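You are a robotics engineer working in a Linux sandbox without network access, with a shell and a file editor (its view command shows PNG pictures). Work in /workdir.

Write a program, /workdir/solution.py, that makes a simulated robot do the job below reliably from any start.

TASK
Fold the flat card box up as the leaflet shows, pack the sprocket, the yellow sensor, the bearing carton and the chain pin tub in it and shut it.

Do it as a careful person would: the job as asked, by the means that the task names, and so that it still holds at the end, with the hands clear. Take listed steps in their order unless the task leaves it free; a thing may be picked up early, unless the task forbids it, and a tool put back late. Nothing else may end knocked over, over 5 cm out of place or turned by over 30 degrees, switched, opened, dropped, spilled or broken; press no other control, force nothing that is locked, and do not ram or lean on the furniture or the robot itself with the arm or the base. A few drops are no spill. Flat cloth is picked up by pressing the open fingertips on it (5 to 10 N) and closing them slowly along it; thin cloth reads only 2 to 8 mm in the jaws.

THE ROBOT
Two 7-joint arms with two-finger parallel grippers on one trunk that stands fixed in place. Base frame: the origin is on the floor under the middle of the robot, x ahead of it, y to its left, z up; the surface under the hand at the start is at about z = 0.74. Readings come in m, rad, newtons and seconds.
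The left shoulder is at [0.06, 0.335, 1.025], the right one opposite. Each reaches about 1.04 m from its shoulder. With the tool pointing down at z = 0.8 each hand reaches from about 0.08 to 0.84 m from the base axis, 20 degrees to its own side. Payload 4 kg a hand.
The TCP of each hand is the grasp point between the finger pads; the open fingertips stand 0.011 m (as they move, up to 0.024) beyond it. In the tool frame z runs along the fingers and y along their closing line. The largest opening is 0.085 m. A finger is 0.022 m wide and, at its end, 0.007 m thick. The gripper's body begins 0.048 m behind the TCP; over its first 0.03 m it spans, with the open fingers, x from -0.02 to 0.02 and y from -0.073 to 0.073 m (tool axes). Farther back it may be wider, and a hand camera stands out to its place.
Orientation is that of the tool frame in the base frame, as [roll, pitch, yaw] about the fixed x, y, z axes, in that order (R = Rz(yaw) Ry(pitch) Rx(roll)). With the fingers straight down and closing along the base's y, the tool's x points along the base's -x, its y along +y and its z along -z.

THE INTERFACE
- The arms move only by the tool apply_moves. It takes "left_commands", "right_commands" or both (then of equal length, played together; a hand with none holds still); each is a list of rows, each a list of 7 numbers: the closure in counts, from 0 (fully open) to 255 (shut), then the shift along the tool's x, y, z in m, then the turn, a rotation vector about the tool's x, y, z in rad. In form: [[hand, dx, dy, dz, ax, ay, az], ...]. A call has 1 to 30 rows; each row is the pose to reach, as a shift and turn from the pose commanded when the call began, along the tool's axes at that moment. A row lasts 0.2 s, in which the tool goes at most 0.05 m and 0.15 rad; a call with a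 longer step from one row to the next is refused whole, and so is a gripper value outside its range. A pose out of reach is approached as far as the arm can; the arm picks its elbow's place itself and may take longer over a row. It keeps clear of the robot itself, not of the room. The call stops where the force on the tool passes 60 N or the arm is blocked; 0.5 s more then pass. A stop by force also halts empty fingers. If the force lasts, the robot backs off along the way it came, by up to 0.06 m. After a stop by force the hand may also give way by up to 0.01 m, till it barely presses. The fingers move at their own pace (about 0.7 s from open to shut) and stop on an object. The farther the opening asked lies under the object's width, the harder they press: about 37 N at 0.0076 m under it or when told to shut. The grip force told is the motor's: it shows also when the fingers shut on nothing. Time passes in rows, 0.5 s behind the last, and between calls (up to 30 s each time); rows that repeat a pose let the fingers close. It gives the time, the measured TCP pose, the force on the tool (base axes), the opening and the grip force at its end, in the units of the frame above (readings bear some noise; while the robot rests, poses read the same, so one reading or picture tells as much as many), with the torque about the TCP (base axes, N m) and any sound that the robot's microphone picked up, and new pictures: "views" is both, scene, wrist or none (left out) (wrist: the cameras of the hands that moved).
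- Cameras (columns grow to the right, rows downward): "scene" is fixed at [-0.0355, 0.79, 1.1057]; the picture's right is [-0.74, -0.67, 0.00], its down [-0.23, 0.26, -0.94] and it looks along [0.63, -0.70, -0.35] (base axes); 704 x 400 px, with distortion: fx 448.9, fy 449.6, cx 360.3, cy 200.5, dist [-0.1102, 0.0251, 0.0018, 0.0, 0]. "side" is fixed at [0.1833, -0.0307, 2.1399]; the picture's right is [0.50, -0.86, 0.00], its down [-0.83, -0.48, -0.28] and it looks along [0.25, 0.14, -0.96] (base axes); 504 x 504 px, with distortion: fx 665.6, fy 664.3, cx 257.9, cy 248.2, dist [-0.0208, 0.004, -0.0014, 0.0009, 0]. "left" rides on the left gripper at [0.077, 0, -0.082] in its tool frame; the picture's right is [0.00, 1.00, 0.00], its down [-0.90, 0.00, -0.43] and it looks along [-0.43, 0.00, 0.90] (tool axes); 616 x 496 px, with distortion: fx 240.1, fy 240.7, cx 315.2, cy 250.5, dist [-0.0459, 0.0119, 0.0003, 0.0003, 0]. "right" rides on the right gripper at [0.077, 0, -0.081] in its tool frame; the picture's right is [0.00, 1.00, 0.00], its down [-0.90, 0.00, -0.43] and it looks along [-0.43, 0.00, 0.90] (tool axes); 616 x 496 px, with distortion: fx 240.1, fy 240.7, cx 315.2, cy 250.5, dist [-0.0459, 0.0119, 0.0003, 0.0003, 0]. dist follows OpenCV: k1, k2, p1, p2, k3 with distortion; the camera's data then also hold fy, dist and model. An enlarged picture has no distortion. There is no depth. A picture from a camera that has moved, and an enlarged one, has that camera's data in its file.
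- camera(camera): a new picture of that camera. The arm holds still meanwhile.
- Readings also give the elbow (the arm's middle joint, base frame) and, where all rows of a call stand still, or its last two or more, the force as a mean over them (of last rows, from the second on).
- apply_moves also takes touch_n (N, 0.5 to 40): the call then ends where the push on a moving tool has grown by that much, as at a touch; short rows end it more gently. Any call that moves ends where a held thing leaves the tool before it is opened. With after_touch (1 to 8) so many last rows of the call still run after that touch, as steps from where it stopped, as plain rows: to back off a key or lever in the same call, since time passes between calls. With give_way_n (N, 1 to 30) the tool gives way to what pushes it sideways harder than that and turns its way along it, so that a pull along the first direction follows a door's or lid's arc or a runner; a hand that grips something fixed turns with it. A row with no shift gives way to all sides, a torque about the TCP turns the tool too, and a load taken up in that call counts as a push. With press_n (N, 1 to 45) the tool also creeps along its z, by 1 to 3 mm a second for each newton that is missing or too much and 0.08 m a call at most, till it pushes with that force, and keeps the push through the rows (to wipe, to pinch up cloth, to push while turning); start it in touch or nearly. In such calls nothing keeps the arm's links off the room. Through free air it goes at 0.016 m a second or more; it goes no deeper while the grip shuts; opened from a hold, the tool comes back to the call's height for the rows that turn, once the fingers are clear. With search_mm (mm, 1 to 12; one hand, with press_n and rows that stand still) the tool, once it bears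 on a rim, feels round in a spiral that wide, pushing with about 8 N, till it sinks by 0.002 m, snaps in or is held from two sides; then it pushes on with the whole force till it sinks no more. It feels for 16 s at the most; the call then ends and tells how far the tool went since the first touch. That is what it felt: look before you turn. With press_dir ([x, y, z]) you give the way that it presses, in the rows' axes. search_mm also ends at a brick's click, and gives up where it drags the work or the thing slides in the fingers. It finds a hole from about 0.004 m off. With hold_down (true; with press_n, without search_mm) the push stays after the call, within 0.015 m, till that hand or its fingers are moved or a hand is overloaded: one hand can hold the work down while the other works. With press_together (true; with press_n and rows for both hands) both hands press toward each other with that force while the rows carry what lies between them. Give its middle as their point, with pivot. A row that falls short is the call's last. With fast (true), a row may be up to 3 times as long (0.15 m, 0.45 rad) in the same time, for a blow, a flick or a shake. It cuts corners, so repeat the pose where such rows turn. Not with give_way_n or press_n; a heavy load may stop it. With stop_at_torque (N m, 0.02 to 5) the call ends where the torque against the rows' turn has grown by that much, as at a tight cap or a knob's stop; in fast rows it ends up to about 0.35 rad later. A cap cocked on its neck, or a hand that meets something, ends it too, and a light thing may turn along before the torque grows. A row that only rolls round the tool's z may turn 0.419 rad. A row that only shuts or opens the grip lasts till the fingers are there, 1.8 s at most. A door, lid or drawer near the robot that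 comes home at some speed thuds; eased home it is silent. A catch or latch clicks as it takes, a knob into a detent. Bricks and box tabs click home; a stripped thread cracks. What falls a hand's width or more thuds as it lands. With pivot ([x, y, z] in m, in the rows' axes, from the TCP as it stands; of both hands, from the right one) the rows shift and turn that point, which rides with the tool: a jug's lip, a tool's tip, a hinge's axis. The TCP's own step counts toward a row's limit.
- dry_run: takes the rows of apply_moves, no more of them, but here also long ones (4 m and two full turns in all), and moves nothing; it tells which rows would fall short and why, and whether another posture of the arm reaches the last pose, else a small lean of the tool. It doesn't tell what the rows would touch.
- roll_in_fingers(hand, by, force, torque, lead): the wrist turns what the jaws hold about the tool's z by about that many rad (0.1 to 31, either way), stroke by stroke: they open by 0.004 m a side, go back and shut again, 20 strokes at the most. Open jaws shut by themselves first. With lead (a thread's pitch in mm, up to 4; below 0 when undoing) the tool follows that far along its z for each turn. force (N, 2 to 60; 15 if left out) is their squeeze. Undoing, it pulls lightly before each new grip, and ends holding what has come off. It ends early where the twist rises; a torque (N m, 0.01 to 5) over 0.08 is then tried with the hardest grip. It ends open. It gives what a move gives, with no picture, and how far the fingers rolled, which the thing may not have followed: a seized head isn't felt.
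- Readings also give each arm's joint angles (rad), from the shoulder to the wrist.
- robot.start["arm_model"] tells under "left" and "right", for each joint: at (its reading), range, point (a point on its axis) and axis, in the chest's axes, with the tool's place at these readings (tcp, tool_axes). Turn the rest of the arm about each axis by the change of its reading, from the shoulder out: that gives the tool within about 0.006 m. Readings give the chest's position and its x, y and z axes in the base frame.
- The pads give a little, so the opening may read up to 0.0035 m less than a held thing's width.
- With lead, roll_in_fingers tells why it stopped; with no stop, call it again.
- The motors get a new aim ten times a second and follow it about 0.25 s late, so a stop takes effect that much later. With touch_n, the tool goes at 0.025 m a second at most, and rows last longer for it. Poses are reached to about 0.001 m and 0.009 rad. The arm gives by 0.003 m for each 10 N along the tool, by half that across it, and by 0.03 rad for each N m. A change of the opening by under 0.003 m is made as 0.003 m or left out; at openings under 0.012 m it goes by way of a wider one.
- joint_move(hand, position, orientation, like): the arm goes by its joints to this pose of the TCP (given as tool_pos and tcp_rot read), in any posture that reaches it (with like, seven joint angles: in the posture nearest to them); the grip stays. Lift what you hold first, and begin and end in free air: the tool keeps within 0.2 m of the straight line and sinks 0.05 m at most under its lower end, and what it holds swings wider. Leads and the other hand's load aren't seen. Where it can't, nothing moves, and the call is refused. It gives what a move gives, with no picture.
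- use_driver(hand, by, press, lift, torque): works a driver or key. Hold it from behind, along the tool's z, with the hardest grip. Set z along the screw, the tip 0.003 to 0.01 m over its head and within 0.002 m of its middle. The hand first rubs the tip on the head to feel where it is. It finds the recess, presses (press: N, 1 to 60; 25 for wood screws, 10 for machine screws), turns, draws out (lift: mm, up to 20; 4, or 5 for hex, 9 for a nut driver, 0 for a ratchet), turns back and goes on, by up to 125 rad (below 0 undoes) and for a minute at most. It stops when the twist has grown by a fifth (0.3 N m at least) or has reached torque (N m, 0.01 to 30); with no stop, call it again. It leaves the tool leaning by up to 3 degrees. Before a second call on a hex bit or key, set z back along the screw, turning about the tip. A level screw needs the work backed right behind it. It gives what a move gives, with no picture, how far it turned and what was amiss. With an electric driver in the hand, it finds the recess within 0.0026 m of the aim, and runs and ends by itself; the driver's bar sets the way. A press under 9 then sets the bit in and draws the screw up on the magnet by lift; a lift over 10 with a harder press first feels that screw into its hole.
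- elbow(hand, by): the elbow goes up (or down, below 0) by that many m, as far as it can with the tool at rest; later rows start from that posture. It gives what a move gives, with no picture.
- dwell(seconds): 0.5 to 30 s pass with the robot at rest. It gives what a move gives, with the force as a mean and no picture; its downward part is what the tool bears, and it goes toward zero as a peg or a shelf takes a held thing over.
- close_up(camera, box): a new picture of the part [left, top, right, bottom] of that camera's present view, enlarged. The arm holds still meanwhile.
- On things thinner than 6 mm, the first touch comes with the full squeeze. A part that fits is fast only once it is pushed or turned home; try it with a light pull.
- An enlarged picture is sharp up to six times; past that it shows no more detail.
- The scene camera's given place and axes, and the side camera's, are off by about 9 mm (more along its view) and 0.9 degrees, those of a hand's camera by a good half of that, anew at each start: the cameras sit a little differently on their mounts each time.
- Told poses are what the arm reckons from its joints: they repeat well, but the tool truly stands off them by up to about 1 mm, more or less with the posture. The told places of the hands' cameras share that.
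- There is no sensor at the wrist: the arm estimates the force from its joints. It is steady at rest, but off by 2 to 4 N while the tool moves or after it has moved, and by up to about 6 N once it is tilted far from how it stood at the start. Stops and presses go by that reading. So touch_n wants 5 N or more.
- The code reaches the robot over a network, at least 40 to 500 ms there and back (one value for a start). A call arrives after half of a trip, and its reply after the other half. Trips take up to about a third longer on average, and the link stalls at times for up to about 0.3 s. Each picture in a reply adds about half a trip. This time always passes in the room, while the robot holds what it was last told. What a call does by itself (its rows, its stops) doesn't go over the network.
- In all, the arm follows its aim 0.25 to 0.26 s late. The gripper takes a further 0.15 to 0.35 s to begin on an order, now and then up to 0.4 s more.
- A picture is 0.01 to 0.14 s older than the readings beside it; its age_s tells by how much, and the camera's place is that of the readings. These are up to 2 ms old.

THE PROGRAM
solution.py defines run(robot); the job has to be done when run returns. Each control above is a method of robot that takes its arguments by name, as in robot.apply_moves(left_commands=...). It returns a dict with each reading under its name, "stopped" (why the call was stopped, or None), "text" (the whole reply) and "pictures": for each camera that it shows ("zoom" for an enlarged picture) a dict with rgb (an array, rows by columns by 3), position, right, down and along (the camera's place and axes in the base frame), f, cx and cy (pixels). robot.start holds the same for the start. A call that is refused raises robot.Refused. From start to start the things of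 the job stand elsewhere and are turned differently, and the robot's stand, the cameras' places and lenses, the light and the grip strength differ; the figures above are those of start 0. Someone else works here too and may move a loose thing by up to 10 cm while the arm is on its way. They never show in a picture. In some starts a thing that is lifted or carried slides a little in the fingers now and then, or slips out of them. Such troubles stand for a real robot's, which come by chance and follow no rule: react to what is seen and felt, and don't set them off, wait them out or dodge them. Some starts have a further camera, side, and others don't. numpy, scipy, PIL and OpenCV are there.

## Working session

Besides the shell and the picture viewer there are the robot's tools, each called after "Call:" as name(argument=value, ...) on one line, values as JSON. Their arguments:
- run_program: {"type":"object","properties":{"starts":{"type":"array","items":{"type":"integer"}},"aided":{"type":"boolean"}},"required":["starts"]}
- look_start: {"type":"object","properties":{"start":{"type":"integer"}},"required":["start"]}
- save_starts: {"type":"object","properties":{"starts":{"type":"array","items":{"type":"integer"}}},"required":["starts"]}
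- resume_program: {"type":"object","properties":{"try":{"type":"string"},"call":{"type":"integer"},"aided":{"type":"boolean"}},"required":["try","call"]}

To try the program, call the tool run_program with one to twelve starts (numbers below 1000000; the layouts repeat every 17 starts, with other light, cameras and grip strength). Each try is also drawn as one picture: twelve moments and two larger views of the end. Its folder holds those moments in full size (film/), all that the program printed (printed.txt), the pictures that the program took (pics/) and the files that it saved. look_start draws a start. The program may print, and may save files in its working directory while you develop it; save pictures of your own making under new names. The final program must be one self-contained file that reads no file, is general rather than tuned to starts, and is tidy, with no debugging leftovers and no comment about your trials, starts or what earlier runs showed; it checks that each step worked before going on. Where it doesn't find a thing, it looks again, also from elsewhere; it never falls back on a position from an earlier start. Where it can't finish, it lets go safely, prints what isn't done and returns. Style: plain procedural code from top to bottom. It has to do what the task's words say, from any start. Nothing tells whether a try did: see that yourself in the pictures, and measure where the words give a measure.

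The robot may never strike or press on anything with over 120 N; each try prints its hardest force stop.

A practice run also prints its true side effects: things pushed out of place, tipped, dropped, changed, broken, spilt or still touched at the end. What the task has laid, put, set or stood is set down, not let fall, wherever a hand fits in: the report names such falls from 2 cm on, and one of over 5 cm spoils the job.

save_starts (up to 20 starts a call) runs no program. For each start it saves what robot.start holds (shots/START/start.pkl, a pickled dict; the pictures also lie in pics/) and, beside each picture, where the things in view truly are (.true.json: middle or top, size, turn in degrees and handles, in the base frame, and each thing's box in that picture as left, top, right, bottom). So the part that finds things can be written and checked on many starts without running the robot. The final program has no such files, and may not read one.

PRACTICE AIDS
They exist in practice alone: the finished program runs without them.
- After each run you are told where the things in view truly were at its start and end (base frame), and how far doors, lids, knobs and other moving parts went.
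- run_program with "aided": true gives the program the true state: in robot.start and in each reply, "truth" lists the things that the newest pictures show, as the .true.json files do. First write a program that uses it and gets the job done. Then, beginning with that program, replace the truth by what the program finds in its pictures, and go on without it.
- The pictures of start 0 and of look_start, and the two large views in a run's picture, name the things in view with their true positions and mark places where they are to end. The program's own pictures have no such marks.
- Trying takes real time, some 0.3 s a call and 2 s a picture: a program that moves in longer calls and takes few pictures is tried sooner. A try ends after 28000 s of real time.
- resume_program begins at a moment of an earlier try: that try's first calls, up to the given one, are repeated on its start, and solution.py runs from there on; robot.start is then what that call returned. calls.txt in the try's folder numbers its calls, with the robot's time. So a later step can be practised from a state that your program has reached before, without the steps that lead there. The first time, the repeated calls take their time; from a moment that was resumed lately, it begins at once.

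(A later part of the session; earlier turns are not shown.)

```bash
cd /workdir && cat dev/p1_arm.py dev/p2_see.py
```

```text
"""Fold a flat card box, pack four parts in it and shut it.

Lengths are in mm and angles in degrees. Places are given in the box's frame: its origin is on
the table under the middle of the box's floor, v points to the lid, u to the right of that and z up.
A pose is (place of the TCP, rotation matrix, opening of the jaws) in the robot's base frame.
"""
import re

import cv2
import numpy as np
from scipy.optimize import least_squares
from scipy.spatial.transform import Rotation

HANDS = ('left', 'right')
UP = np.array([0.0, 0.0, 1.0])
TABLE = 740.0
SHOULDER = {'left': np.array([60.0, 335.0, 1025.0]), 'right': np.array([60.0, -335.0, 1025.0])}
ARM_SPAN = (265, 690)   # nearest and farthest that the wrist is taken from the shoulder
HAND_LENGTH = 334       # from the wrist to the shut fingertips
OPEN = 85
CLEAR = 90              # height at which the fingertips pass over the walls

state = {}


# ---------------------------------------------------------------- geometry

def vec(*values):
    return np.array(values, float)


def sin(angle):
    return np.sin(np.radians(angle))


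def cos(angle):
    return np.cos(np.radians(angle))


def heading(direction):
    return np.degrees(np.arctan2(direction[1], direction[0]))


def turn(axis, angle):
    return Rotation.from_rotvec(np.radians(angle) * np.asarray(axis, float)).as_matrix()


def set_frame(x, y, yaw):
    state['frame'] = vec(x, y, yaw)


def axes():
    return turn(UP, state['frame'][2])


def to_base(place):
    return vec(*state['frame'][:2], TABLE) + np.asarray(place, float) @ axes().T


def to_box(place, frame=None):
    x, y, yaw = state['frame'] if frame is None else frame
    return (np.asarray(place, float) - vec(x, y, TABLE)) @ turn(UP, yaw)


def aim(spin=0.0, lean=0.0, toward=0.0):
    """Fingers down with the camera at heading `spin`, then leant so that the wrist goes to heading `toward`."""
    down = np.column_stack([[cos(spin), sin(spin), 0], [sin(spin), -cos(spin), 0], -UP])
    return turn([-sin(toward), cos(toward), 0], lean) @ down


def finger_length(opening):
    """How far the fingertips stand beyond the TCP."""
    return 24.0 - 0.935 * (56.94 - np.sqrt(57.15 ** 2 - (opening / 2 - 4.9) ** 2))


def tip(place, rotation, opening=0, pad=None):
    """The pose with the middle between the fingertips at `place`, or the tip of the pad that faces along `pad`."""
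    side = 0 if pad is None else np.sign(rotation[:, 1] @ pad)
    offset = side * opening / 2 * rotation[:, 1] - finger_length(opening) * rotation[:, 2]
    return to_base(np.asarray(place, float) + offset), axes() @ rotation, opening


def reaching(hand, place, spin=0.0, frames=None):
    """An aim that leans toward or away from the hand's shoulder as far as it takes to reach `place`, in each of `frames`."""
    shoulders = np.array([to_box(SHOULDER[hand], frame) for frame in frames or [state['frame']]])

    def strain(rotation):
        spans = np.linalg.norm(place - HAND_LENGTH * rotation[:, 2] - shoulders, axis=1)
        return max(0, ARM_SPAN[0] - spans.min(), spans.max() - ARM_SPAN[1])

    return min((aim(spin, lean, heading(shoulders.mean(0) - place)) for lean in sorted(range(-45, 46, 3), key=abs)), key=strain)


# ---------------------------------------------------------------- the arms

def call(control, **arguments):
    reply = getattr(state['robot'], control)(**arguments)
    if 'clock' in reply:
        state['reading'] = reply
    state['clicks'] += reply['text'].count('click')
    return reply


def gap(hand):
    return 1000 * state['reading'][hand + '_grip_width']


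def measured(hand):
    reading = state['reading']
    return 1000 * vec(*reading[hand + '_tool_pos']), Rotation.from_euler('xyz', reading[hand + '_tcp_rot']).as_matrix()


def sync(hand):
    """Take the measured pose as the one from which the next rows count."""
    state[hand] = (*measured(hand), state[hand][2])


def fingertips(hand):
    place, rotation = measured(hand)
    return to_box(place + finger_length(state[hand][2]) * rotation[:, 2])


def shifted(hand, shift=(0, 0, 0), opening=None):
    place, rotation, present = state[hand]
    return place + axes() @ vec(*shift), rotation, present if opening is None else opening


def lean_and_spin(hand, place, rotation):
    """Split a rotation so that the spin is counted from the arm's own heading and never winds the wrist up."""
    axis = np.cross(-UP, rotation[:, 2])
    lean = axis / max(np.linalg.norm(axis), 1e-9) * np.arctan2(np.linalg.norm(axis), -rotation[2, 2])
    spin = heading(Rotation.from_rotvec(-lean).apply(rotation[:, 0]))
    middle = heading(place - 300 * rotation[:, 2] - SHOULDER[hand])
    return lean, middle + (spin - middle + 180) % 360 - 180


def in_steps(hand, way, step):
    """Poses at most `step` and 8 degrees apart that take the fingertips straight through those of `way`."""
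    start, poses = state[hand], []
    for end in way:
        (lean0, spin0), (lean1, spin1) = lean_and_spin(hand, *start[:2]), lean_and_spin(hand, *end[:2])
        tip0, tip1 = (pose[0] + 24 * pose[1][:, 2] for pose in (start, end))
        angle = np.hypot(np.degrees(np.linalg.norm(lean1 - lean0)), spin1 - spin0)
        count = max(1, int(np.ceil(max(np.linalg.norm(end[0] - start[0]) / step, angle / 7.8) - 1e-6)))
        for part in np.arange(1, count + 1) / count:
            lean, spin = lean0 + (lean1 - lean0) * part, spin0 + (spin1 - spin0) * part
            rotation = Rotation.from_rotvec(lean).as_matrix() @ aim(spin)
            poses.append((tip0 + (tip1 - tip0) * part - 24 * rotation[:, 2], rotation, end[2]))
        start = end
    return poses


def play(poses, **options):
    """One call of apply_moves, with a list of poses for each hand that moves."""
    for hand in poses:
        start, frame, _ = state[hand]
        options[hand + '_commands'] = [
            [int(round(255 * (1 - min(opening, OPEN) / OPEN))), *(frame.T @ (place - start) / 1000).tolist(),
             *Rotation.from_matrix(frame.T @ rotation).as_rotvec().tolist()] for place, rotation, opening in poses[hand]]
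    reply = call('apply_moves', views='none', **options)
    reply['short'] = 'out of reach' in reply['text']
    for hand in poses:
        state[hand] = poses[hand][-1]
        if reply['stopped'] or reply['short'] or 'press_n' in options:
            sync(hand)
    return reply


def move(hand, way, step=40, **options):
    """Take one hand through the poses of `way`. A stop ends the move only where a touch was asked for."""
    poses = in_steps(hand, way, step)
    while poses:
        part, poses = poses[:30], poses[30:]
        reply = play({hand: part}, **options)
        stop = reply['stopped']
        if stop and 'held thing' in stop:
            row = int(re.search(r'row (\d+)', stop).group(1))
            poses = in_steps(hand, part[min(row, len(part) - 1):] + poses, 1.1 * step)
        elif stop and 'touch_n' in options:
            break
        elif stop or np.linalg.norm(state[hand][0] - part[-1][0]) > 15 and 'press_n' not in options:
            raise RuntimeError(f'the {hand} hand could not finish a move ({stop or "out of reach"})')
    return reply


def press(hand, force, direction, way, **options):
    """Follow `way` while the hand pushes along `direction`."""
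    along = state[hand][1].T @ axes() @ direction
    return move(hand, way, press_n=force, press_dir=along.tolist(), **options)


def grip(hand, opening):
    move(hand, [shifted(hand, opening=opening)])


def wait(seconds):
    call('dwell', seconds=seconds)


def rise(hand, height=CLEAR):
    """Go straight up. A hand that has been pressing is aimed deeper than it stands, so this may take two moves."""
    for _ in range(2):
        lack = height - fingertips(hand)[2]
        if lack > 5:
            play({hand: in_steps(hand, [shifted(hand, lack * UP)], 40)})
            sync(hand)


def get_ready():
    """Bring both arms into a posture from which the wrists can spin either way."""
    stands = {'left': ([0.42, 0.25, 1.0], [0.18, 0.2, -0.04, 1.79, 0.01, 1.15, -0.22]),
              'right': ([0.42, -0.2, 1.0], [0.3, 0.23, -0.06, 1.75, 0.01, 1.16, -0.36])}
    leftward = measured('left')[0][1] + measured('right')[0][1] > 0
    for hand in HANDS[::-1] if leftward else HANDS:
        call('joint_move', hand=hand, position=stands[hand][0], orientation=[np.pi, 0, 0], like=stands[hand][1])
        sync(hand)


def begin(robot):
    state.clear()
    state.update(robot=robot, reading=robot.start, mount={hand: np.zeros(6) for hand in HANDS},
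                 angles={}, loose=set(), parts={}, packed=set(), clicks=0)
    set_frame(0, 0, 0)
    for hand in HANDS:
        state[hand] = (*measured(hand), OPEN)


# ---------------------------------------------------------------- the box and the parts

CARD = 3.0


def mirrored(half):
    return half + [(-u, v) for u, v in half[::-1]]


def panels():
    """The blank as it lies flat: for each panel its parent, a point on its crease, the way out from there and its outline."""
    found = {
        'floor': (None, (0, 0), (0, 1), mirrored([(91.5, 91.5), (91.5, -91.5)])),
        'front wall': ('floor', (0, -91.5), (0, -1), mirrored([(93, -91.5), (93, -139.3)])),
        'wall top': ('front wall', (0, -139.3), (0, -1), mirrored([(88.5, -139.3), (88.5, -146.3)])),
        'inner wall': ('wall top', (0, -146.3), (0, -1), mirrored(
            [(88.5, -146.3), (86, -191.5), (67, -191.5), (65, -194.5), (34, -194.5), (32, -191.5)])),
        'back wall': ('floor', (0, 91.5), (0, 1), mirrored([(93, 91.5), (93, 139.5)])),
        'lid': ('back wall', (0, 139.5), (0, 1), mirrored([(87.5, 139.5), (87.5, 310)])),
        'tuck': ('lid', (0, 310), (0, 1), mirrored([(82, 310), (72, 350)]))}
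    for side, sign in (('near', -1), ('far', 1)):
        for name, parent, crease, out, outline in (
                ('side', 'floor', (91.5, 0), (1, 0), [(91.5, -88), (139.5, -88), (139.5, 88), (91.5, 88)]),
                ('front ear', side + ' side', (0, -88), (0, -1), [(94.5, -88), (137.5, -88), (137.5, -127), (128, -147), (94.5, -147)]),
                ('back ear', side + ' side', (0, 88), (0, 1), [(94.5, 88), (137.5, 88), (137.5, 123), (128, 143), (94.5, 143)]),
                ('wing', 'lid', (87, 0), (1, 0),
                 [(87, 145.5), (95, 147.5), (103, 152.5), (111, 161), (119, 174), (127, 189), (127, 288.5), (87, 305.5)])):
            found[f'{side} {name}'] = (parent, (sign * crease[0], crease[1]), (sign * out[0], out[1]),
                                       [(sign * u, v) for u, v in outline])
    return {name: (parent, vec(*crease, CARD / 2), vec(*out, 0), np.array([(u, v, CARD / 2) for u, v in outline]))
            for name, (parent, crease, out, outline) in found.items()}


PANELS = panels()

# width, length and height of each part, and whether it is round
PARTS = {'sprocket': (52, 52, 24, True), 'yellow sensor': (32, 62, 21, False),
         'bearing carton': (52, 52, 20, False), 'chain pin tub': (48, 48, 27, True)}


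def folded(angles):
    """The rotation and shift of each panel when the creases are bent by `angles`."""
    placed = {}
    for name, (parent, crease, out, _) in PANELS.items():
        rotation, shift = placed.get(parent, (np.eye(3), np.zeros(3)))
        bend = turn(np.cross(out, UP), angles[name]) if angles.get(name) else np.eye(3)
        placed[name] = rotation @ bend, shift + rotation @ (crease - bend @ crease)
    return placed


# ---------------------------------------------------------------- seeing

def look(hand):
    """A picture from a hand's camera, free of distortion and with its colours taken relative to the table's."""
    picture = call('camera', camera=hand)['pictures'][hand]
    lens = np.array([[picture['f'], 0, picture['cx']], [0, picture.get('fy', picture['f']), picture['cy']], [0, 0, 1]])
    rgb = cv2.undistort(np.ascontiguousarray(picture['rgb']), lens, vec(*picture.get('dist', [0] * 5)))
    rgb = cv2.GaussianBlur(rgb.astype(np.float32), (0, 0), 0.8) + 4
    warmth = np.log(rgb[..., 0] / rgb[..., 2])
    lit = (rgb.mean(2) > 35) & (rgb[..., 1] < rgb[..., 2] * 1.2)
    bluest = lit & (warmth < np.percentile(warmth[lit], 10) + 0.15)
    rgb /= np.median(rgb[bluest], axis=0)
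    return {'hand': hand, 'lens': lens, 'rgb': rgb, 'shows': colours(rgb), 'place': 1000 * vec(*picture['position']),
            'axes': np.column_stack([picture['right'], picture['down'], picture['along']])}


def colours(rgb):
    """Masks of what the pixels show."""
    red, green, blue = np.moveaxis(np.log(np.maximum(rgb, 0.01)), -1, 0)
    warmth, tint, light = red - blue, green - (red + blue) / 2, rgb.mean(-1)
    return {'table': (abs(warmth) < 0.17) & (abs(tint) < 0.07) & (light > 0.3),
            'card': (abs(warmth - 0.8) < 0.18) & (abs(tint - 0.04) < 0.1) & (light > 0.25),
            'brown': (warmth > 0.62) & (abs(tint + 0.07 - 0.15 * warmth) < 0.1),
            'yellow': (warmth > 0.9) & (tint > 0.17),
            'green': (warmth < 0.55) & (tint > 0.12) & (light > 0.25),
            'red': (warmth > 0.6) & (tint < -0.12),
            'cream': (abs(warmth - 0.5) < 0.12) & (abs(tint - 0.04) < 0.07) & (light > 1.1)}


def camera(view):
    """The camera's place and axes in the box's frame, with the error of its mount taken out."""
    mount = state['mount'][view['hand']]
    return to_box(view['place'] + view['axes'] @ mount[:3]), axes().T @ view['axes'] @ turn(mount[3:], 1)


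def project(view, points):
    place, frame = camera(view)
    seen = (points - place) @ frame
    return (seen / np.maximum(seen[..., 2:], 10) @ view['lens'].T)[..., :2]


def sample(image, pixels):
    return cv2.remap(image, pixels.astype(np.float32), None, cv2.INTER_LINEAR)


def ground(xs, ys, height=0.0):
    """A level grid of places in the base frame, one row for each x, given in the box's frame."""
    x, y = np.meshgrid(xs, ys, indexing='ij')
    return to_box(np.stack([x, y, np.full(x.shape, TABLE + height)], axis=-1))


def silhouette(view, angles, names=PANELS):
    """The pixels that the named panels cover when the creases are bent by `angles`."""
    covered = np.zeros(view['rgb'].shape[:2], np.uint8)
    placed = folded(angles)
    for name in names:
        rotation, shift = placed[name]
        for face in (-CARD / 2, CARD / 2):
            pixels = project(view, (PANELS[name][3] + face * UP) @ rotation.T + shift)
            cv2.fillPoly(covered, [np.round(16 * pixels).astype(np.int32)], 1, shift=4)
    return covered


def edge_points(view, span):
    """Points on the box's outline, each with the pixel up to `span` away where card is seen to meet table."""
    eye = camera(view)[0]
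    covered = silhouette(view, state['angles']).astype(np.float32)
    offsets = np.arange(-span - 5, span + 3.1, 0.5)
    found = []
    for name, (rotation, shift) in folded(state['angles']).items():
        corners = PANELS[name][3]
        points, normals = [], []
        for start, end in zip(corners, np.roll(corners, -1, axis=0)):
            count = int(np.linalg.norm(end - start) / 8)
            normal = np.cross(end - start, UP) / np.linalg.norm(end - start)
            points += [start + (end - start) * (k + 0.5) / count for k in range(count)]
            normals += [normal * np.sign(normal @ (start - corners.mean(0)))] * count
        points, normals = np.array(points), np.array(normals)
        to_eye = (eye - shift) @ rotation - points
        points[:, 2] += CARD / 2 * np.sign(to_eye[:, 2]) * ((to_eye * normals).sum(1) < 0)
        pixels, outer, ahead = (project(view, (points + step) @ rotation.T + shift) for step in (0, normals, np.cross(normals, UP)))
        across = (ahead - pixels)[:, ::-1] * [1, -1]
        across *= np.sign(((outer - pixels) * across).sum(1, keepdims=True)) / (np.linalg.norm(across, axis=1, keepdims=True) + 1e-9)
        profile = sample(view['rgb'], pixels[:, None] + offsets[:, None] * across[:, None])
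        shows, warmth = colours(profile), profile[..., 0] - profile[..., 2]
        drop = (warmth[:, 8:-8] - warmth[:, 12:-4]) * ((shows['card'][:, :-16] | shows['card'][:, 4:-12]) & shows['table'][:, 16:])
        best = drop.argmax(1)
        weight = drop ** 4 * (abs(np.arange(drop.shape[1]) - best[:, None]) < 4)
        offset = weight @ offsets[10:-6] / (weight.sum(1) + 1e-12)
        good = (drop.max(1) > 0.08) & (sample(covered, (pixels + 3 * across)[None])[0] == 0)
        if good.any():
            found.append((name, points[good], across[good], (pixels + offset[:, None] * across)[good]))
    return found


def fit(views, creases=(), spans=(8, 4, 3), mount=None):
    """Shift the box's model, bend the named creases and correct a camera's mount till the outline matches the pictures.

    Returns how many points of the outline agree.
    """
    start = vec(*state['frame'], *(state['angles'].get(name, 0) for name in creases), *(state['mount'][mount] if mount else ()))
    doubt = vec(10, 10, 3, *[5] * len(creases), *([4, 4, 4, 0.5, 0.5, 0.5] if mount else ()))

    def misses(change, edges):
        values = start + change
        set_frame(*values[:3])
        state['angles'].update(zip(creases, values[3:]))
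        if mount:
            state['mount'][mount] = values[-6:]
        placed = folded(state['angles'])
        return np.concatenate([[]] + [((project(view, points @ placed[name][0].T + placed[name][1]) - pixels) * across).sum(1)
                                      for view, (name, points, across, pixels) in edges])

    def costs(change, edges, scale):
        miss = misses(change, edges) / scale
        return np.concatenate([change / doubt, scale * np.sign(miss) * np.sqrt(np.log1p(miss ** 2))])

    change = np.zeros(len(start))
    for span in spans:
        edges = [(view, edge) for view in views for edge in edge_points(view, span)]
        change = least_squares(costs, change, args=(edges, span / 4), x_scale=doubt, max_nfev=12).x
        agreeing = int((abs(misses(change, edges)) < 1.5).sum())
    return agreeing


def overlap(view, angles):
    """How much more card than table the box covers in a picture when the creases are bent by `angles`."""
    covered = silhouette(view, angles) > 0
    return int(view['shows']['card'][covered].sum()) - int(view['shows']['table'][covered].sum())


def likeliest_angle(view, crease, angles):
    return float(max(angles, key=lambda angle: overlap(view, {**state['angles'], crease: angle})))


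def map_of(views, xs, ys):
    """How often each cell of a grid on the table is seen as card and as bare table."""
    seen = [colours(sample(view['rgb'], project(view, ground(xs, ys)))) for view in views]
    return sum(shows['card'] * 1 for shows in seen), sum(shows['table'] * 1 for shows in seen)


def find_box(views):
    """Search the whole table for the box, set the frame on it and tell whether it was found."""
    cell = 5
    xs, ys = np.arange(-200, 1300, cell), np.arange(-900, 1200, cell)
    card, table = map_of(views, xs, ys)
    gain = np.sign(card - table).astype(np.float32)
    outlines = [PANELS[name][3] @ rotation.T + shift for name, (rotation, shift) in folded(state['angles']).items()]
    matches = []
    for yaw in state['frame'][2] + np.arange(-42, 43, 3) if state['angles'] else range(-180, 180, 3):
        shape = np.zeros((161, 161), np.uint8)
        for outline in outlines:
            cv2.fillPoly(shape, [np.round((outline @ turn(UP, yaw).T)[:, 1::-1] / cell + 80).astype(np.int32)], 1)
        template = 2.0 * shape - cv2.dilate(shape, np.ones((9, 9), np.uint8))
        _, score, _, (column, row) = cv2.minMaxLoc(cv2.matchTemplate(gain, template.astype(np.float32), cv2.TM_CCORR))
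        matches.append((score / abs(template).sum(), xs[row + 80], ys[column + 80], yaw))
    score, x, y, yaw = max(matches)

    def fitness(frame):
        set_frame(*frame)
        return sum(overlap(view, state['angles']) for view in views)

    set_frame(*max(((x - shift * sin(yaw), y + shift * cos(yaw), yaw) for shift in range(-160, 161, 5)), key=fitness))
    return score > 0.4 and fit(views, spans=(10, 6)) > 40


def misplaced(view):
    """Whether the picture shows table where the box's firm panels should be."""
    covered = cv2.erode(silhouette(view, state['angles'], set(PANELS) - state['loose']), np.ones((5, 5), np.uint8))
    table = cv2.erode(view['shows']['table'].astype(np.uint8), np.ones((5, 5), np.uint8))
    return (covered & table).sum() > 0.015 * covered.sum()


def find_parts(view):
    """The parts that stand free in a picture: for each its place in the base frame, its yaw and how slanted the view of it is."""
    eye = to_base(camera(view)[0])
    xs, ys = (np.arange(-450, 450, 1.5) + middle for middle in eye[:2])
    pixels = project(view, ground(xs, ys, 13))
    shows = colours(sample(view['rgb'], pixels))
    box = sample(cv2.dilate(silhouette(view, state['angles']), np.ones((9, 9), np.uint8)), pixels) > 0
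    things = (~shows['table'] & ~(shows['brown'] & box)).astype(np.uint8)
    things = cv2.morphologyEx(things, cv2.MORPH_OPEN, cv2.getStructuringElement(cv2.MORPH_ELLIPSE, (3, 3)))
    found = {}
    for contour in cv2.findContours(things, cv2.RETR_LIST, cv2.CHAIN_APPROX_NONE)[0]:
        if not 1100 < cv2.contourArea(contour) * 1.5 ** 2 < 5200:
            continue
        blob = cv2.drawContours(np.zeros_like(things), [contour], 0, 1, -1)
        blob = cv2.morphologyEx(blob, cv2.MORPH_OPEN, np.ones((7, 7), np.uint8)) > 0
        if blob.sum() < 400:
            continue
        share = {colour: shows[colour][blob].mean() for colour in shows}
        name = ('yellow sensor' if share['yellow'] > 0.3 else 'chain pin tub' if share['red'] > 0.08 else
                'bearing carton' if share['green'] > 0.08 else 'sprocket' if share['cream'] > 0.2 else None)
        rows, columns = np.nonzero(blob)
        cells = np.column_stack([xs[rows], ys[columns]]).astype(np.float32)
        middle, sides, yaw = cv2.minAreaRect(cells)
        if name and max(sides) < 90:
            slant = np.linalg.norm(middle - eye[:2]) / (eye[2] - TABLE)
            found[name] = (vec(*middle, TABLE), yaw if sides[0] < sides[1] else yaw + 90, slant)
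    return found
```

```bash
cd /workdir && cat dev/p3_table.py
```

```text
# ---------------------------------------------------------------- looking round

TRIES = 4
XS, YS = np.arange(100, 1000, 5), np.arange(-700, 900, 5)


def overhead(x, y, height, spin=0, lean=0):
    """The pose of an open hand over a place given in the base frame."""
    return tip(to_box([x, y, TABLE + height]), axes().T @ aim(spin, lean, 180), OPEN)


def stand_aside(hand):
    rise(hand, 250 if state['angles'].get('back wall', 0) > 10 else CLEAR)
    move(hand, [overhead(400, 480 if hand == 'left' else -250, 250)])


def note_parts(views):
    """Keep the straightest sighting of each part and return the names of those seen."""
    sightings = sorted((item for view in views for item in find_parts(view).items()), key=lambda item: -item[1][2])
    state['parts'].update(sightings)
    return {name for name, _ in sightings}


def survey(hands, wanted):
    """Look over the table from above, and again from other places till the box and the wanted parts are found."""
    for hand in hands:
        stand_aside(hand)
    for shift in (0, 70, -70):
        views = []
        for x, lean in ((330, 0), (570, 10)):
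            for hand in hands:
                y = (300 if hand == 'left' else -180) + shift
                move(hand, [overhead(x - shift / 2, y, 280 - abs(shift) / 2, lean=lean)])
                views.append(look(hand))
        if (len(hands) == 1 or find_box(views)) and note_parts(views) >= set(wanted):
            for hand in hands:
                stand_aside(hand)
            return views
    raise RuntimeError('the box or a part cannot be found')


def calibrate(hand, views):
    """Find how a hand's camera sits on its mount, from pictures of the blank taken with the wrist spun both ways."""
    views = [view for view in views if view['hand'] == hand]
    middle = to_base([0, 70 if hand == 'left' else -10, 0])
    for spin, shift in ((0, (-40, 0)), (80, (0, -40)), (-75, (0, 50))):
        reach = middle[:2] + shift - SHOULDER[hand][:2]
        x, y = SHOULDER[hand][:2] + reach * min(1, 640 / np.linalg.norm(reach))
        move(hand, [overhead(x, y, 150, spin)])
        views.append(look(hand))
    state['mount'][hand] = np.zeros(6)
    return fit(views, spans=(14, 8, 4, 3), mount=hand) > 120 and not any(misplaced(view) for view in views)


def inspect(hand, v, *creases, u=-45, height=205):
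    """Look down on the box from over `v`, find where it stands and measure the named creases.

    Returns False if the box had gone elsewhere and had to be sought.
    """
    rise(hand)
    move(hand, [tip([u, v, height], aim(), OPEN)])
    view = state['view'] = look(hand)
    state['loose'] |= set(creases)
    for spans in ((8, 4), (4, 3)):
        for crease in creases:
            state['angles'][crease] = likeliest_angle(view, crease, range(0, 112, 4))
        agreeing = fit([view], sorted(state['loose']), spans)
    if agreeing > 20 and not misplaced(view):
        return True
    survey(HANDS, ())
    return False


def free_room(views):
    """For each cell of the table's map, how far it is from the table's edge and from things that are not of the job."""
    card, table = map_of(views, XS, YS)
    bare = cv2.morphologyEx((table > card).astype(np.uint8), cv2.MORPH_OPEN, np.ones((5, 5), np.uint8))
    cells = ground(XS, YS)
    ours = over_blank(cells, 15)
    for place, _, _ in state['parts'].values():
        ours |= np.linalg.norm(cells - to_box(place), axis=-1) < 55
    labels = cv2.connectedComponents(bare | ours)[1]
    largest = bare & (labels == np.bincount(labels[bare > 0]).argmax())
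    top = cv2.fillConvexPoly(np.zeros_like(bare), cv2.convexHull(cv2.findNonZero(largest)), 1)
    free = cv2.morphologyEx(top & (bare | ours), cv2.MORPH_CLOSE, np.ones((5, 5), np.uint8))
    return 5 * cv2.distanceTransform(np.pad(free, 1), cv2.DIST_L2, 5)[1:-1, 1:-1]


def over_blank(places, margin):
    """Whether places in the box's frame lie within `margin` of the rectangle round the flat blank."""
    return (abs(places[..., 0]) < 140 + margin) & (abs(places[..., 1] - 78) < 273 + margin)


# ---------------------------------------------------------------- moving the parts

def in_box(place):
    return abs(place[:2]).max() < 88


def carrying_height():
    """High enough for a part that has slid down in the fingers to clear the walls, or else the other parts."""
    return 77 if state['angles'] else 50


def holds(name):
    return state['right'][2] == 0 and any(abs(gap('right') - size) < 9 for size in PARTS[name][:2])


def grasp(name):
    """The part's place, the spin that keeps the jaws level and clear of its neighbours and the walls, and its size in the jaws."""
    width, length, _, is_round = PARTS[name]
    place, yaw, _ = state['parts'][name]
    place, across = to_box(place), yaw - state['frame'][2] + 90
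    choices = [(across + turned, length if turned % 180 else width)
               for turned in range(-540, 540, 15 if is_round else 90) if -70 <= across + turned < 110]
    others = [to_box(other[0]) for other_name, other in state['parts'].items() if other_name != name]

    def merit(choice):
        spin, size = choice
        fingers = [place + side * (size / 2 + 15) * vec(-sin(spin), cos(spin), 0) for side in (-1, 1)]
        room = [np.linalg.norm(finger - other) - 30 for finger in fingers for other in others]
        room += [(88 - abs(finger).max()) * (1 if in_box(place) else -1) for finger in fingers if state['angles']]
        return min(*room, 20) - abs(spin) / 30 - size / 4 - 30 * abs(reaching('right', place, spin)[2, 1])

    return place, *max(choices, key=merit)


def grasp_pose(name, place, spin, height, opening):
    """The pose in which the jaws, once they are on the part, hold it deep and with its foot at `height` over `place`."""
    width = PARTS[name][0]
    rotation = reaching('right', vec(*place[:2], 0), spin)
    corner = 11 * abs(rotation[2, 0]) + (width / 2 + 7) * abs(rotation[2, 1])
    return *tip([*place[:2], height + corner + 1], rotation, width)[:2], opening


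def approach(name):
    """Bring the open right hand over a part, wherever it is now."""
    hand = 'right'
    for _ in range(2 * TRIES):
        place, spin, _ = grasp(name)
        rise(hand, 70)
        for pose in (grasp_pose(name, place, spin, 72, OPEN), tip(place + [-40, 0, 190], reaching(hand, place + 190 * UP), OPEN)):
            move(hand, [pose])
            if name in note_parts([look(hand)]):
                if np.linalg.norm(grasp(name)[0] - place) < 10:
                    return
                break
        else:
            survey([hand], [name])
    raise RuntimeError(f'the {name} cannot be found')


def pick(name, place, spin, size):
    """Take a part and lift it. Tells whether the right hand holds it."""
    hand = 'right'
    low = 54 if state['angles'] else 36
    move(hand, [grasp_pose(name, place, spin, height, size + 20) for height in (72, low, low)])
    if move(hand, [grasp_pose(name, place, spin, CARD * in_box(place), size + 20)], touch_n=8)['stopped']:
        return False
    grip(hand, 0)
    if holds(name):
        move(hand, [shifted(hand, carrying_height() * UP)], step=25)
    return holds(name)


def put(name, place, spin):
    """Take the held part to `place` and lower it by touch. Tells whether it got down.

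    It goes into the box straight across the front wall, so that it is over a wall as little as can be.
    """
    hand, floor = 'right', CARD * in_box(place)
    here = fingertips(hand)
    entry = [(here[0], min(here[1], -135)), (place[0], -135)] if in_box(place) and not in_box(here) else []
    move(hand, [grasp_pose(name, point, spin, max(here[2], carrying_height()), 0) for point in entry + [place]], step=25)
    if not holds(name):
        return False
    move(hand, [grasp_pose(name, place, spin, floor, 0)], step=4, touch_n=7)
    state['parts'][name] = (to_base(place), 0, 0)
    return holds(name) and fingertips(hand)[2] < floor + PARTS[name][2] + 4


def carry(name, spot, spin):
    """Move a part to `spot`, or back if something is in the way there. Tells whether it was set down and is seen on the spot."""
    hand = 'right'
    approach(name)
    origin, first_spin, size = grasp(name)
    arrived = pick(name, origin, first_spin, size) and put(name, spot, spin)
    if not arrived and holds(name):
        move(hand, [shifted(hand, 60 * UP)], step=25)
        put(name, origin, first_spin)
    grip(hand, max(size, gap(hand)) + 9)
    rise(hand)
    move(hand, [tip(spot + [-50, 0, 150], reaching(hand, spot + 150 * UP), OPEN)])
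    return name in note_parts([look(hand)]) and arrived and np.linalg.norm(to_box(state['parts'][name][0]) - spot) < 12


# ---------------------------------------------------------------- making room

def room_at(room, places):
    return room[np.searchsorted(XS[:-1], places[..., 0]), np.searchsorted(YS[:-1], places[..., 1])]


def work_place(room):
    """Where the blank is to lie, square to the robot: on the table, off the leaflet and in reach of both hands."""
    middles = np.stack(np.meshgrid(np.arange(400, 600, 5), np.arange(0, 200, 5), [TABLE]), axis=-1).reshape(-1, 3)
    corners = [(-135, -147), (-135, 143), (-125, 290), (0, -200), (165, -147), (165, 0), (165, 143), (150, 235), (135, 290), (80, 350)]
    cramped = sum(np.maximum(0, 20 - room_at(room, middles + [u, v, 0])) for u, v in corners)
    spans = [np.linalg.norm(middles + [u, v, HAND_LENGTH] - SHOULDER[hand], axis=1)
             for hand, u, v in (('left', -146, 235), ('left', 157, 10), ('right', 120, -35))]
    strain = np.maximum(0, np.maximum(ARM_SPAN[0] - 10 - np.min(spans, axis=0), np.max(spans, axis=0) - ARM_SPAN[1]))
    cost = cramped + 3 * strain + np.linalg.norm(middles - [480, 130, TABLE], axis=1) / 10
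    return vec(*middles[cost.argmin(), :2], 0)


def slide_path(goal):
    """The frames that the blank goes through: first a turn about its middle, then straight to `goal`."""
    middle, yaw = to_base([0, 78, 0])[:2], state['frame'][2]
    frames = [vec(*(middle - 78 * vec(-sin(angle), cos(angle))), angle) for angle in np.linspace(yaw, goal[2], 2 + int(abs(yaw - goal[2]) / 3))]
    return frames + list(np.linspace(frames[-1], goal, 2 + int(np.linalg.norm(goal - frames[-1]) / 12)))


def in_the_way(places, goal, margin=0):
    """Whether parts at these places in the base frame would be met by the sliding blank or by the hands that fold it."""
    def within(frame, distance):
        return over_blank(to_box(places, frame), distance + margin)

    return np.any([within(frame, 45) for frame in slide_path(goal)] + [within(goal, 75)], axis=0)


def clear_parts(room, goal):
    """Set the parts that are in the way aside, each on the nearest free spot."""
    cells = to_base(ground(XS, YS))
    reach = np.linalg.norm(cells[..., :2] - SHOULDER['right'][:2], axis=-1)
    for _ in range(len(PARTS) + TRIES):
        blocking = [name for name in PARTS if in_the_way(state['parts'][name][0], goal)]
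        if not blocking:
            return
        name = min(blocking, key=lambda each: state['parts'][each][0][1])
        spacing = np.min([np.linalg.norm(cells - state['parts'][other][0], axis=-1) for other in PARTS if other != name], axis=0)
        cost = np.linalg.norm(cells - state['parts'][name][0], axis=-1) + 20 * np.maximum(0, 100 - spacing)
        cost[(room < 55) | (reach < 290) | (reach > 660) | in_the_way(cells, goal, 20)] = np.inf
        if np.isinf(cost).all():
            raise RuntimeError(f'there is no free spot for the {name}')
        carry(name, to_box(cells.reshape(-1, 3)[cost.argmin()]), 0)
    raise RuntimeError('the parts could not be cleared away from the blank')


def slide_blank(room, goal):
    """Press the two ends of the blank, where the table bears them, and slide it toward `goal`."""
    ends = {'left': (235,), 'right': (-10,)} if state['angles'] else {'left': (325, 290, 250, 200), 'right': (-160, -115, -60)}
    path, touches = slide_path(goal), {}
    for hand in HANDS:
        spot = max((vec(u, v, 0) for v in ends[hand] for u in (0, 55, -55)), key=lambda end: min(20, room_at(room, to_base(end))))
        rotation = reaching(hand, spot, frames=path)
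        touches[hand] = spot + (11 * abs(rotation[2, 0]) + 6 * abs(rotation[2, 1]) - 3.5) * UP, rotation
        rise(hand)
        move(hand, [tip(spot + CLEAR * UP, rotation), tip(spot + 18 * UP, rotation)])
    for hand in HANDS:
        move(hand, [tip(*touches[hand])], step=5)
    poses = {hand: [] for hand in HANDS}
    for frame in path:
        set_frame(*frame)
        for hand in HANDS:
            poses[hand].append(tip(*touches[hand]))
    for first in range(0, len(path), 30):
        reply = play({hand: poses[hand][first:first + 30] for hand in HANDS})
        if reply['stopped'] or reply['short']:
            break
    for hand in HANDS:
        rise(hand)


def bring_into_place():
    """Clear the parts away and slide the card to the work place."""
    room, goal = state['room'], state['goal']
    for _ in range(2 * TRIES):
        clear_parts(room, goal)
        if (abs(state['frame'] - goal) < (6, 12, 2)).all():
            return
        slide_blank(room, goal)
        inspect('right', -20)
    raise RuntimeError('the card could not be slid into place')


def make_room():
    """Find everything, clear the parts away from the blank and bring it to where both hands can work on it."""
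    get_ready()
    for _ in range(TRIES):
        views = survey(HANDS, PARTS)
        seen = calibrate('left', views)
        stand_aside('left')
        if seen and calibrate('right', views):
            break
    else:
        raise RuntimeError('the blank cannot be measured')
    note_parts(views)
    state['room'] = free_room(views)
    state['goal'] = work_place(state['room'])
    bring_into_place()
```

```bash
cd /workdir && cat dev/p4_fold.py
```

```text
# ---------------------------------------------------------------- folding

def other(hand):
    return HANDS[1 - HANDS.index(hand)]


def hold_down(hand, spot, lean, toward, v, *creases):
    """Hold the card down at `spot` with a leaning hand, and look at the box from over `v` with the other."""
    state['hold'] = hand, spot, lean, toward, v
    rotation = aim(0, lean, toward)
    for _ in range(TRIES):
        if (abs(state['frame'] - state['goal']) > (30, 35, 10)).any():
            bring_into_place()
        stand_aside(other(hand))
        rise(hand)
        move(hand, [tip([*spot, CLEAR], rotation), tip([*spot, 60], rotation)])
        free = not move(hand, [tip([*spot, 14], rotation)], touch_n=10)['stopped']
        if free:
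            press(hand, 40, -UP, [shifted(hand)] * 4, hold_down=True)
        if inspect(other(hand), v, *creases) and free:
            return
    raise RuntimeError('the box is not where the hands expect it')


def measure(*creases):
    """Look at the held box again and return the smallest angle of the named creases."""
    if not inspect(other(state['hold'][0]), state['hold'][-1], *creases):
        hold_down(*state['hold'], *creases)
    return min(state['angles'][crease] for crease in creases)


def on_flap(flap, distance, height):
    """The pose with the tip of the outer finger's pad at `distance` out from a flap's crease and at `height`."""
    crease, out, _, opening, lean = flap
    return tip(crease + distance * out + height * UP, aim(90 * abs(out[0]), lean, heading(out)), opening, pad=-out)


def lift_edge(hand, flap, angle):
    """Press a rubber pad against the edge of a flat flap and take it up by `angle`, so that it stays a little open."""
    _, out, width, _, _ = flap
    move(hand, [on_flap(flap, width + 7, CLEAR), on_flap(flap, width + 7, 5)])
    move(hand, [on_flap(flap, width + 7, -1), on_flap(flap, width + 2, 0), on_flap(flap, width - 4.5, 0)], step=4)
    arc = [shifted(hand, width * (sin(a) * UP - (1 - cos(a)) * out)) for a in np.arange(3, angle + 1, 3)]
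    press(hand, 15, -out, [shifted(hand)] * 6 + arc)
    wait(1.5)
    move(hand, [on_flap(flap, width + 12, width * sin(angle))])
    sync(hand)


def push_over(hand, flap, angle, seconds):
    """Get under the edge of a flap that stands a little open and bend it to `angle` for a while, as card springs back."""
    width = flap[2]
    radius = width - 9
    move(hand, [on_flap(flap, width + 12, CLEAR), on_flap(flap, width + 12, 15), on_flap(flap, width + 12, 2)])
    up = [on_flap(flap, width * cos(a) - 1, np.clip(width * sin(a) - 10, 2, radius)) for a in range(15, 80, 10)]
    over = [on_flap(flap, radius * cos(a) + 1.5 * sin(a), 1.5 + radius * sin(a) - 1.5 * cos(a)) for a in np.linspace(85, angle, 6)]
    move(hand, up + over, step=12)
    wait(seconds)
    ts(hand, 'held')
    move(hand, over[::-1] + [on_flap(flap, 20, radius), on_flap(flap, 20, CLEAR)], step=20)


def fold_flap(name, along, width, hold, over, seconds, least):
    """Stand a flap up with the left hand while the right one holds the card down beside it."""
    _, crease, out, _ = PANELS[name]
    flap = (vec(crease[0], crease[1] + along, 0), out, width, 56, 6)
    state['loose'] |= {child for child in PANELS if PANELS[child][0] == name}
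    hold_down('right', *hold, np.clip(flap[0][1] + 25, 60, 270), name)
    for attempt in range(TRIES):
        if state['angles'][name] < least - 20:
            lift_edge('left', flap, 39)
            measure(name)
        push_over('left', flap, over + 3 * attempt, seconds)
        if measure(name) >= least:
            return
    raise RuntimeError(f'the {name} does not stay up')


def fold_ear(hand, side, end):
    """Sweep an ear in with the inner finger and run on along the wall, which bends the ear right back."""
    def at(u, v, z=16):
        return tip([side * u, end * v, z], aim(90), 27, pad=vec(-side, 0, 0))

    move(hand, [at(155, 135, CLEAR), at(155, 135, 30), at(155, 135)])
    move(hand, [at(103, 128), at(103, 96), at(97.5, 88), at(97.5, 38)], step=12)
    wait(2.5)
    move(hand, [at(98, 104), at(98, 112, 30), at(98, 112, CLEAR)], step=20)


def fold_ears(hand, end):
    """Fold in the two ears at the back (end 1) or at the front (end -1)."""
    ears = {side: f'{name} {"back" if end > 0 else "front"} ear' for side, name in ((-1, 'near'), (1, 'far'))}
    hold_down(other(hand), (0, -115 * end), 30, -90 * end, 50 * end)
    for _ in range(TRIES):
        for side, ear in ears.items():
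            if state['angles'].get(ear, 0) < 70:
                fold_ear(hand, side, end)
                state['angles'][ear] = 86
        if measure(*ears.values()) >= 70:
            return
    raise RuntimeError('the ears do not stay folded in')


def at_front(inward, height, lean, opening, pad=None):
    """A pose of the right hand at `inward` from the front wall's crease, with the wrist leant out by `lean`."""
    return tip([15, inward - 91.5, height], aim(0, lean, -90), opening, pad)


def raise_front():
    """Push the lifted inner wall upright, pinch it and carry it up, which bends the front wall's crease."""
    hand, inward = 'right', vec(0, 1, 0)
    move(hand, [at_front(-112, height, 8, 42, inward) for height in (CLEAR, 20, 6)])
    move(hand, [at_front(-98, 6, 8, 42, inward), at_front(-88, 18, 8, 42, inward), at_front(-72, 29, 0, 42, inward)], step=12)
    move(hand, [at_front(-51, 27, 0, 0)] * 6)
    ts(hand, 'pinch')
    way = []
    for part in np.linspace(0, 1, 12)[1:]:
        wall, top, lean = 5 + 83 * part, 40 * part - 25, 20 * part
        way.append(at_front(-47.8 * cos(wall) + 7 * sin(top) + 15 * sin(lean), 1.5 + 47.8 * sin(wall) + 7 * cos(top) + 15 * cos(lean), -lean, 0))
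    move(hand, way)
    wait(6)
    move(hand, [shifted(hand, opening=42)] * 4 + [at_front(-30, 75, 0, 42), at_front(-35, 115, 0, 42), at_front(-110, 115, 15, 42)], step=25)
    sync(hand)
    state['angles'].update({'wall top': 32, 'inner wall': 5})


def roll_front():
    """Stand the front wall up with the outer finger, roll the inner wall over the ears with the other and squeeze the two.

    If the inner wall's tabs stick on the floor, a squeeze at a slant bends it farther.
    """
    hand, outward = 'right', vec(0, -1, 0)
    move(hand, [at_front(-80, 130, 15, 55, outward), at_front(-80, 68, 40, 55, outward)])
    move(hand, [at_front(*place, outward) for place in ((-10, 72, 40, 55), (38, 73, 40, 55), (38, 54, 15, 46))], step=12)
    ts(hand, 'over')
    places = (36, 45, 15, 44), (31, 34, 10, 37), (21, 26, 5, 25), (13, 21, 0, 16)
    move(hand, [at_front(*place, outward) for place in places for _ in range(7)] + [at_front(3.5, 19, 0, 0)] * 6, step=8)
    ts(hand, 'shut')
    if 16.5 < gap(hand) < 30:
        move(hand, [at_front(15, 17, 0, 34)] * 3 + [at_front(7, 16, -20, 46)] * 3 + [at_front(2, 17, -20, 0)] * 8, step=8)
        ts(hand, 'squeezed')
        move(hand, [at_front(3.5, 17, lean, 0) for lean in (-15, -10, -5, 0) for _ in range(3)])
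        ts(hand, 'upright')
    return 6 < gap(hand) <= 16.5


def seat_tabs():
    """Press on the doubled wall while the other hand eases and squeezes it, which walks its tabs into the floor's slots."""
    leant = aim(90, 32, 180)
    rise('left')
    move('left', [tip([-80, -55, CLEAR], leant), tip([-68, -86.5, 80], leant), tip([-68, -86.5, 63], leant)])
    press('left', 30, -UP, [shifted('left')] * 8, hold_down=True)
    for _ in range(2 * TRIES):
        grip('right', 13)
        grip('right', 0)
        if state['clicks'] >= 2:
            break
    ts('left', 'seated')
    grip('right', 30)
    press('left', 36, -UP, [shifted('left')] * 15)
    rise('right')
    stand_aside('left')


def hold_for_front():
    state['loose'] |= {'front wall', 'wall top', 'inner wall'}
    hold_down('left', (0, 55), 22, 90, -90)


def stand_front():
    hold_for_front()
    for attempt in range(TRIES):
        if attempt == 0 or measure('wall top') < 12:
            lift_edge('right', (vec(0, -141, 0), vec(0, -1, 0), 50.5, 42, 8), 51)
            measure('wall top')
        raise_front()
        if measure('front wall') > 30:
            return
    raise RuntimeError('the front wall does not stay up')


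def lock_front():
    for attempt in range(TRIES):
        hold_for_front()
        if roll_front():
            seat_tabs()
        else:
            grip('right', 70)
        state['angles'].update({'wall top': 90, 'inner wall': 90})
        inspect('right', -90, 'front wall')
        if state['angles']['front wall'] > 80 and (state['clicks'] >= 2 or attempt > 0):
            state['angles'].update({name: 90 for name in state['loose']})
            state['loose'].clear()
            return
        state['angles'].update({'wall top': 50, 'inner wall': 55})
    raise RuntimeError('the front wall does not lock')


def raise_lid():
    """Carry the lid up by its near wing, which bends the back wall's crease and leaves the lid half open."""
    def at(angle, opening=0, off=20, along=143.5):
        place = [-84.5, 91.5 + along * cos(angle) - off * sin(angle), 1.5 + along * sin(angle) + off * cos(angle)]
        return tip(place, aim(90, 45 - angle, 90), opening)

    hand = 'left'
    for _ in range(TRIES):
        hold_down('right', (45, 5), 22, -60, 200)
        move(hand, [at(0, 30, 90, 200), at(0, 30)])
        move(hand, [at(0)] * 5)
        ts(hand, 'pinch')
        move(hand, [at(angle) for angle in range(4, 81, 4)])
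        ts(hand, 'carry')
        wait(8)
        move(hand, [at(angle) for angle in (70, 60, 50, 42)] + [at(42, 30)] * 4 + [at(42, 30, 75)])
        sync(hand)
        rise(hand, 250)
        state['loose'].add('lid')
        if inspect(hand, 170, 'back wall', height=260) and state['angles']['back wall'] > 22:
            return
    raise RuntimeError('the lid does not stay up')


# ---------------------------------------------------------------- packing and shutting

# for each part: where it goes in the box, and a spin of the hand that leaves room for the fingers there
LAYOUT = {'sprocket': ((-39, 38), 45), 'yellow sensor': ((40, 42), 0),
          'bearing carton': ((-34, -36), 90), 'chain pin tub': ((40, -34), 45)}


def is_packed(name):
    """Whether a part is in the box, set down there or slipped into a corner where the fingers cannot get round it."""
    offset = abs(to_box(state['parts'][name][0])[:2])
    return offset.max() < 62 and (name in state['packed'] or offset.min() > 68 - PARTS[name][0] / 2)


def pack():
    """Fill the back row first, so that no part is carried over another."""
    stand_aside('left')
    for _ in range(len(PARTS) + 2 * TRIES):
        if inspect('right', -10):
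            seen = note_parts([state['view']])
            missing = [name for name in LAYOUT if name not in seen or not is_packed(name)]
            if not missing:
                return
            spot, spin = LAYOUT[missing[0]]
            if carry(missing[0], vec(*spot, 0), spin):
                state['packed'].add(missing[0])
    raise RuntimeError('not all parts are in the box')


def behind_lid(angle, radius=120):
    """The left fingers against the back of the lid, which is bent by `angle` from the upright back wall."""
    return tip([0, 102.5 - radius * sin(angle) + 1.5 * cos(angle), 49.5 + radius * cos(angle) + 1.5 * sin(angle)], aim(90))


def before_box(v, z):
    """The right fingers pointing at the box from the front."""
    return tip([0, v, z], aim(0, 60, -90))


def on_tuck(gape, bend):
    """The right fingers against the tuck, bent by `bend`, while the lid is `gape` short of shut.

    They rise along the tuck as it bends, which wedges the lid against the left hand, so that the box cannot slide away.
    """
    radius = min(np.interp(bend, [50, 74, 110], [33, 43, 32]), 170.5 * sin(gape) - 7)
    v = 91.5 - 170.5 * cos(gape) - radius * cos(bend - gape) - 1.5 * sin(bend - gape)
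    z = 49.5 + 170.5 * sin(gape) - radius * sin(bend - gape) + 1.5 * cos(bend - gape)
    return before_box(v - 3.3, z + 5.6)


def swing_lid():
    """Swing the lid most of the way over with the left hand while the right one backs the box.

    A lid that has been bent before is pushed low on the back wall first, or its wings would land on the ears.
    """
    upright = aim(90)
    move('right', [before_box(-125, CLEAR), before_box(-125, 33), before_box(-97.5, 33)])
    rise('left', 220)
    move('left', [tip([0, 335, 220], upright), tip([0, 335, 50], upright)])
    if state['angles'].get('lid', 0) > 25:
        move('left', [tip([0, v, z], upright) for v, z in ((150, 30), (104, 30), (104, 53))], step=20)
        move('left', [behind_lid(55, 15), behind_lid(68, 40), behind_lid(68)], step=12)
    else:
        move('left', [tip([0, 103.5 + 218 * cos(a), 218 * sin(a) - 50 + a / 5], upright) for a in range(25, 91, 5)], step=20)
        move('left', [behind_lid(a, np.interp(a, [0, 60], [140, 120])) for a in range(5, 69, 7)], step=12)
    ts('left', 'shut 68')
    move('right', [before_box(-122, 38), before_box(-125, 88)])


def steer_tuck(bend):
    """Bend the tuck in with the right hand and lead it well down behind the front wall while the left hand lowers the lid."""
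    move('right', [on_tuck(22, angle) for angle in np.linspace(50, bend, 6)], step=8)
    ts('right', 'tuck')
    gapes = np.linspace(22, 9, 11)
    play({'left': [behind_lid(90 - gape) for gape in gapes], 'right': [on_tuck(gape, bend) for gape in gapes]})
    ts('right', 'in')


def free_tuck():
    """Bear on the lid near its hinge, which holds the box, and push in a tuck that has caught on the front wall."""
    move('right', [before_box(-125, 130), before_box(-125, 60)])
    move('left', [behind_lid(40, 180), behind_lid(50, 40), behind_lid(72, 40)])
    press('left', 12, -UP, [shifted('left')] * 8, hold_down=True)
    ts('left', 'bear')
    move('right', [before_box(-95, 60), before_box(-73, 60)], step=4)
    ts('right', 'freed')
    press('left', 20, -UP, [shifted('left')] * 8)
    ts('left', 'borne')
    rise('left')
    move('left', [behind_lid(72)])


def press_lid():
    move('right', [shifted('right', (0, -40, 10))], step=8)
    move('left', [behind_lid(86), behind_lid(90.6)], step=4, touch_n=20)
    ts('left', 'down')
    wait(5)
    move('left', [shifted('left', 60 * UP)], step=10)


def shut_box():
    for attempt in range(TRIES):
        inspect('right', -30, height=260)
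        if state['angles'].get('lid', 0) > 66:
            free_tuck()
        else:
            swing_lid()
            steer_tuck(110 + 4 * attempt)
        press_lid()
        stand_aside('right')
        state['angles'].update({'back wall': 88, 'lid': 92, 'tuck': 87})
        state['loose'].clear()
        rise('left', 250)
        wait(5)
        seen = any(inspect('left', 0, u=50, height=230) for _ in range(2))
        angle = state['angles']['lid'] = likeliest_angle(state['view'], 'lid', range(0, 93, 2))
        ts('left', 'lid seen %s' % angle)
        stand_aside('left')
        if seen and angle > 86:
            return
        if angle <= 66:
            state['angles'].update({'back wall': 50, 'lid': 50, 'tuck': 64})
        state['loose'] = {'back wall', 'lid', 'tuck', 'near wing', 'far wing'}
    raise RuntimeError('the lid does not stay shut')


# ---------------------------------------------------------------- the job

STEPS = [('making room', make_room),
         ('the near side', fold_flap, 'near side', 10, 48, ((60, 0), 40, -70), 153, 15, 83),
         ('the far side', fold_flap, 'far side', 10, 48, ((-55, 0), 40, -90), 153, 15, 83),
         ('the back ears', fold_ears, 'left', 1),
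         ('the front ears', fold_ears, 'right', -1),
         ('standing the front wall up', stand_front),
         ('locking the front wall', lock_front),
         ('the near wing', fold_flap, 'near wing', 235, 40, ((55, 220), 40, -100), 162, 12, 88),
         ('the far wing', fold_flap, 'far wing', 235, 40, ((-50, 220), 40, -100), 162, 12, 88),
         ('the tuck', fold_flap, 'tuck', 0, 40, ((0, 190), 35, -100), 115, 8, 55),
         ('raising the lid', raise_lid),
         ('packing the parts', pack),
         ('shutting the box', shut_box)]


def let_go(hand):
    """Set down what the hand holds, open it and take it clear."""
    sync(hand)
    if state[hand][2] == 0 and gap(hand) > 1.5:
        if any(abs(gap(hand) - side) < 3 for size in PARTS.values() for side in size[:2]):
            move(hand, [shifted(hand, -fingertips(hand)[2] * UP)], touch_n=7)
        grip(hand, gap(hand) + 20)
    stand_aside(hand)


def succeeds(name, step, *arguments):
    try:
        step(*arguments)
        return True
    except (RuntimeError, state['robot'].Refused) as trouble:
        print(f'Trouble with {name}: {trouble}.')
        return False


def run(robot):
    begin(robot)
    for number, step in enumerate(STEPS):
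        for _ in range(2):
            if succeeds(*step):
                break
            for hand in sorted(HANDS, key=gap, reverse=True):
                succeeds(f'clearing the {hand} hand', let_go, hand)
        else:
            print(f'Not done: {", ".join(name for name, *_ in STEPS[number:])}.')
            return
    print('The box is folded, packed and shut.')
```

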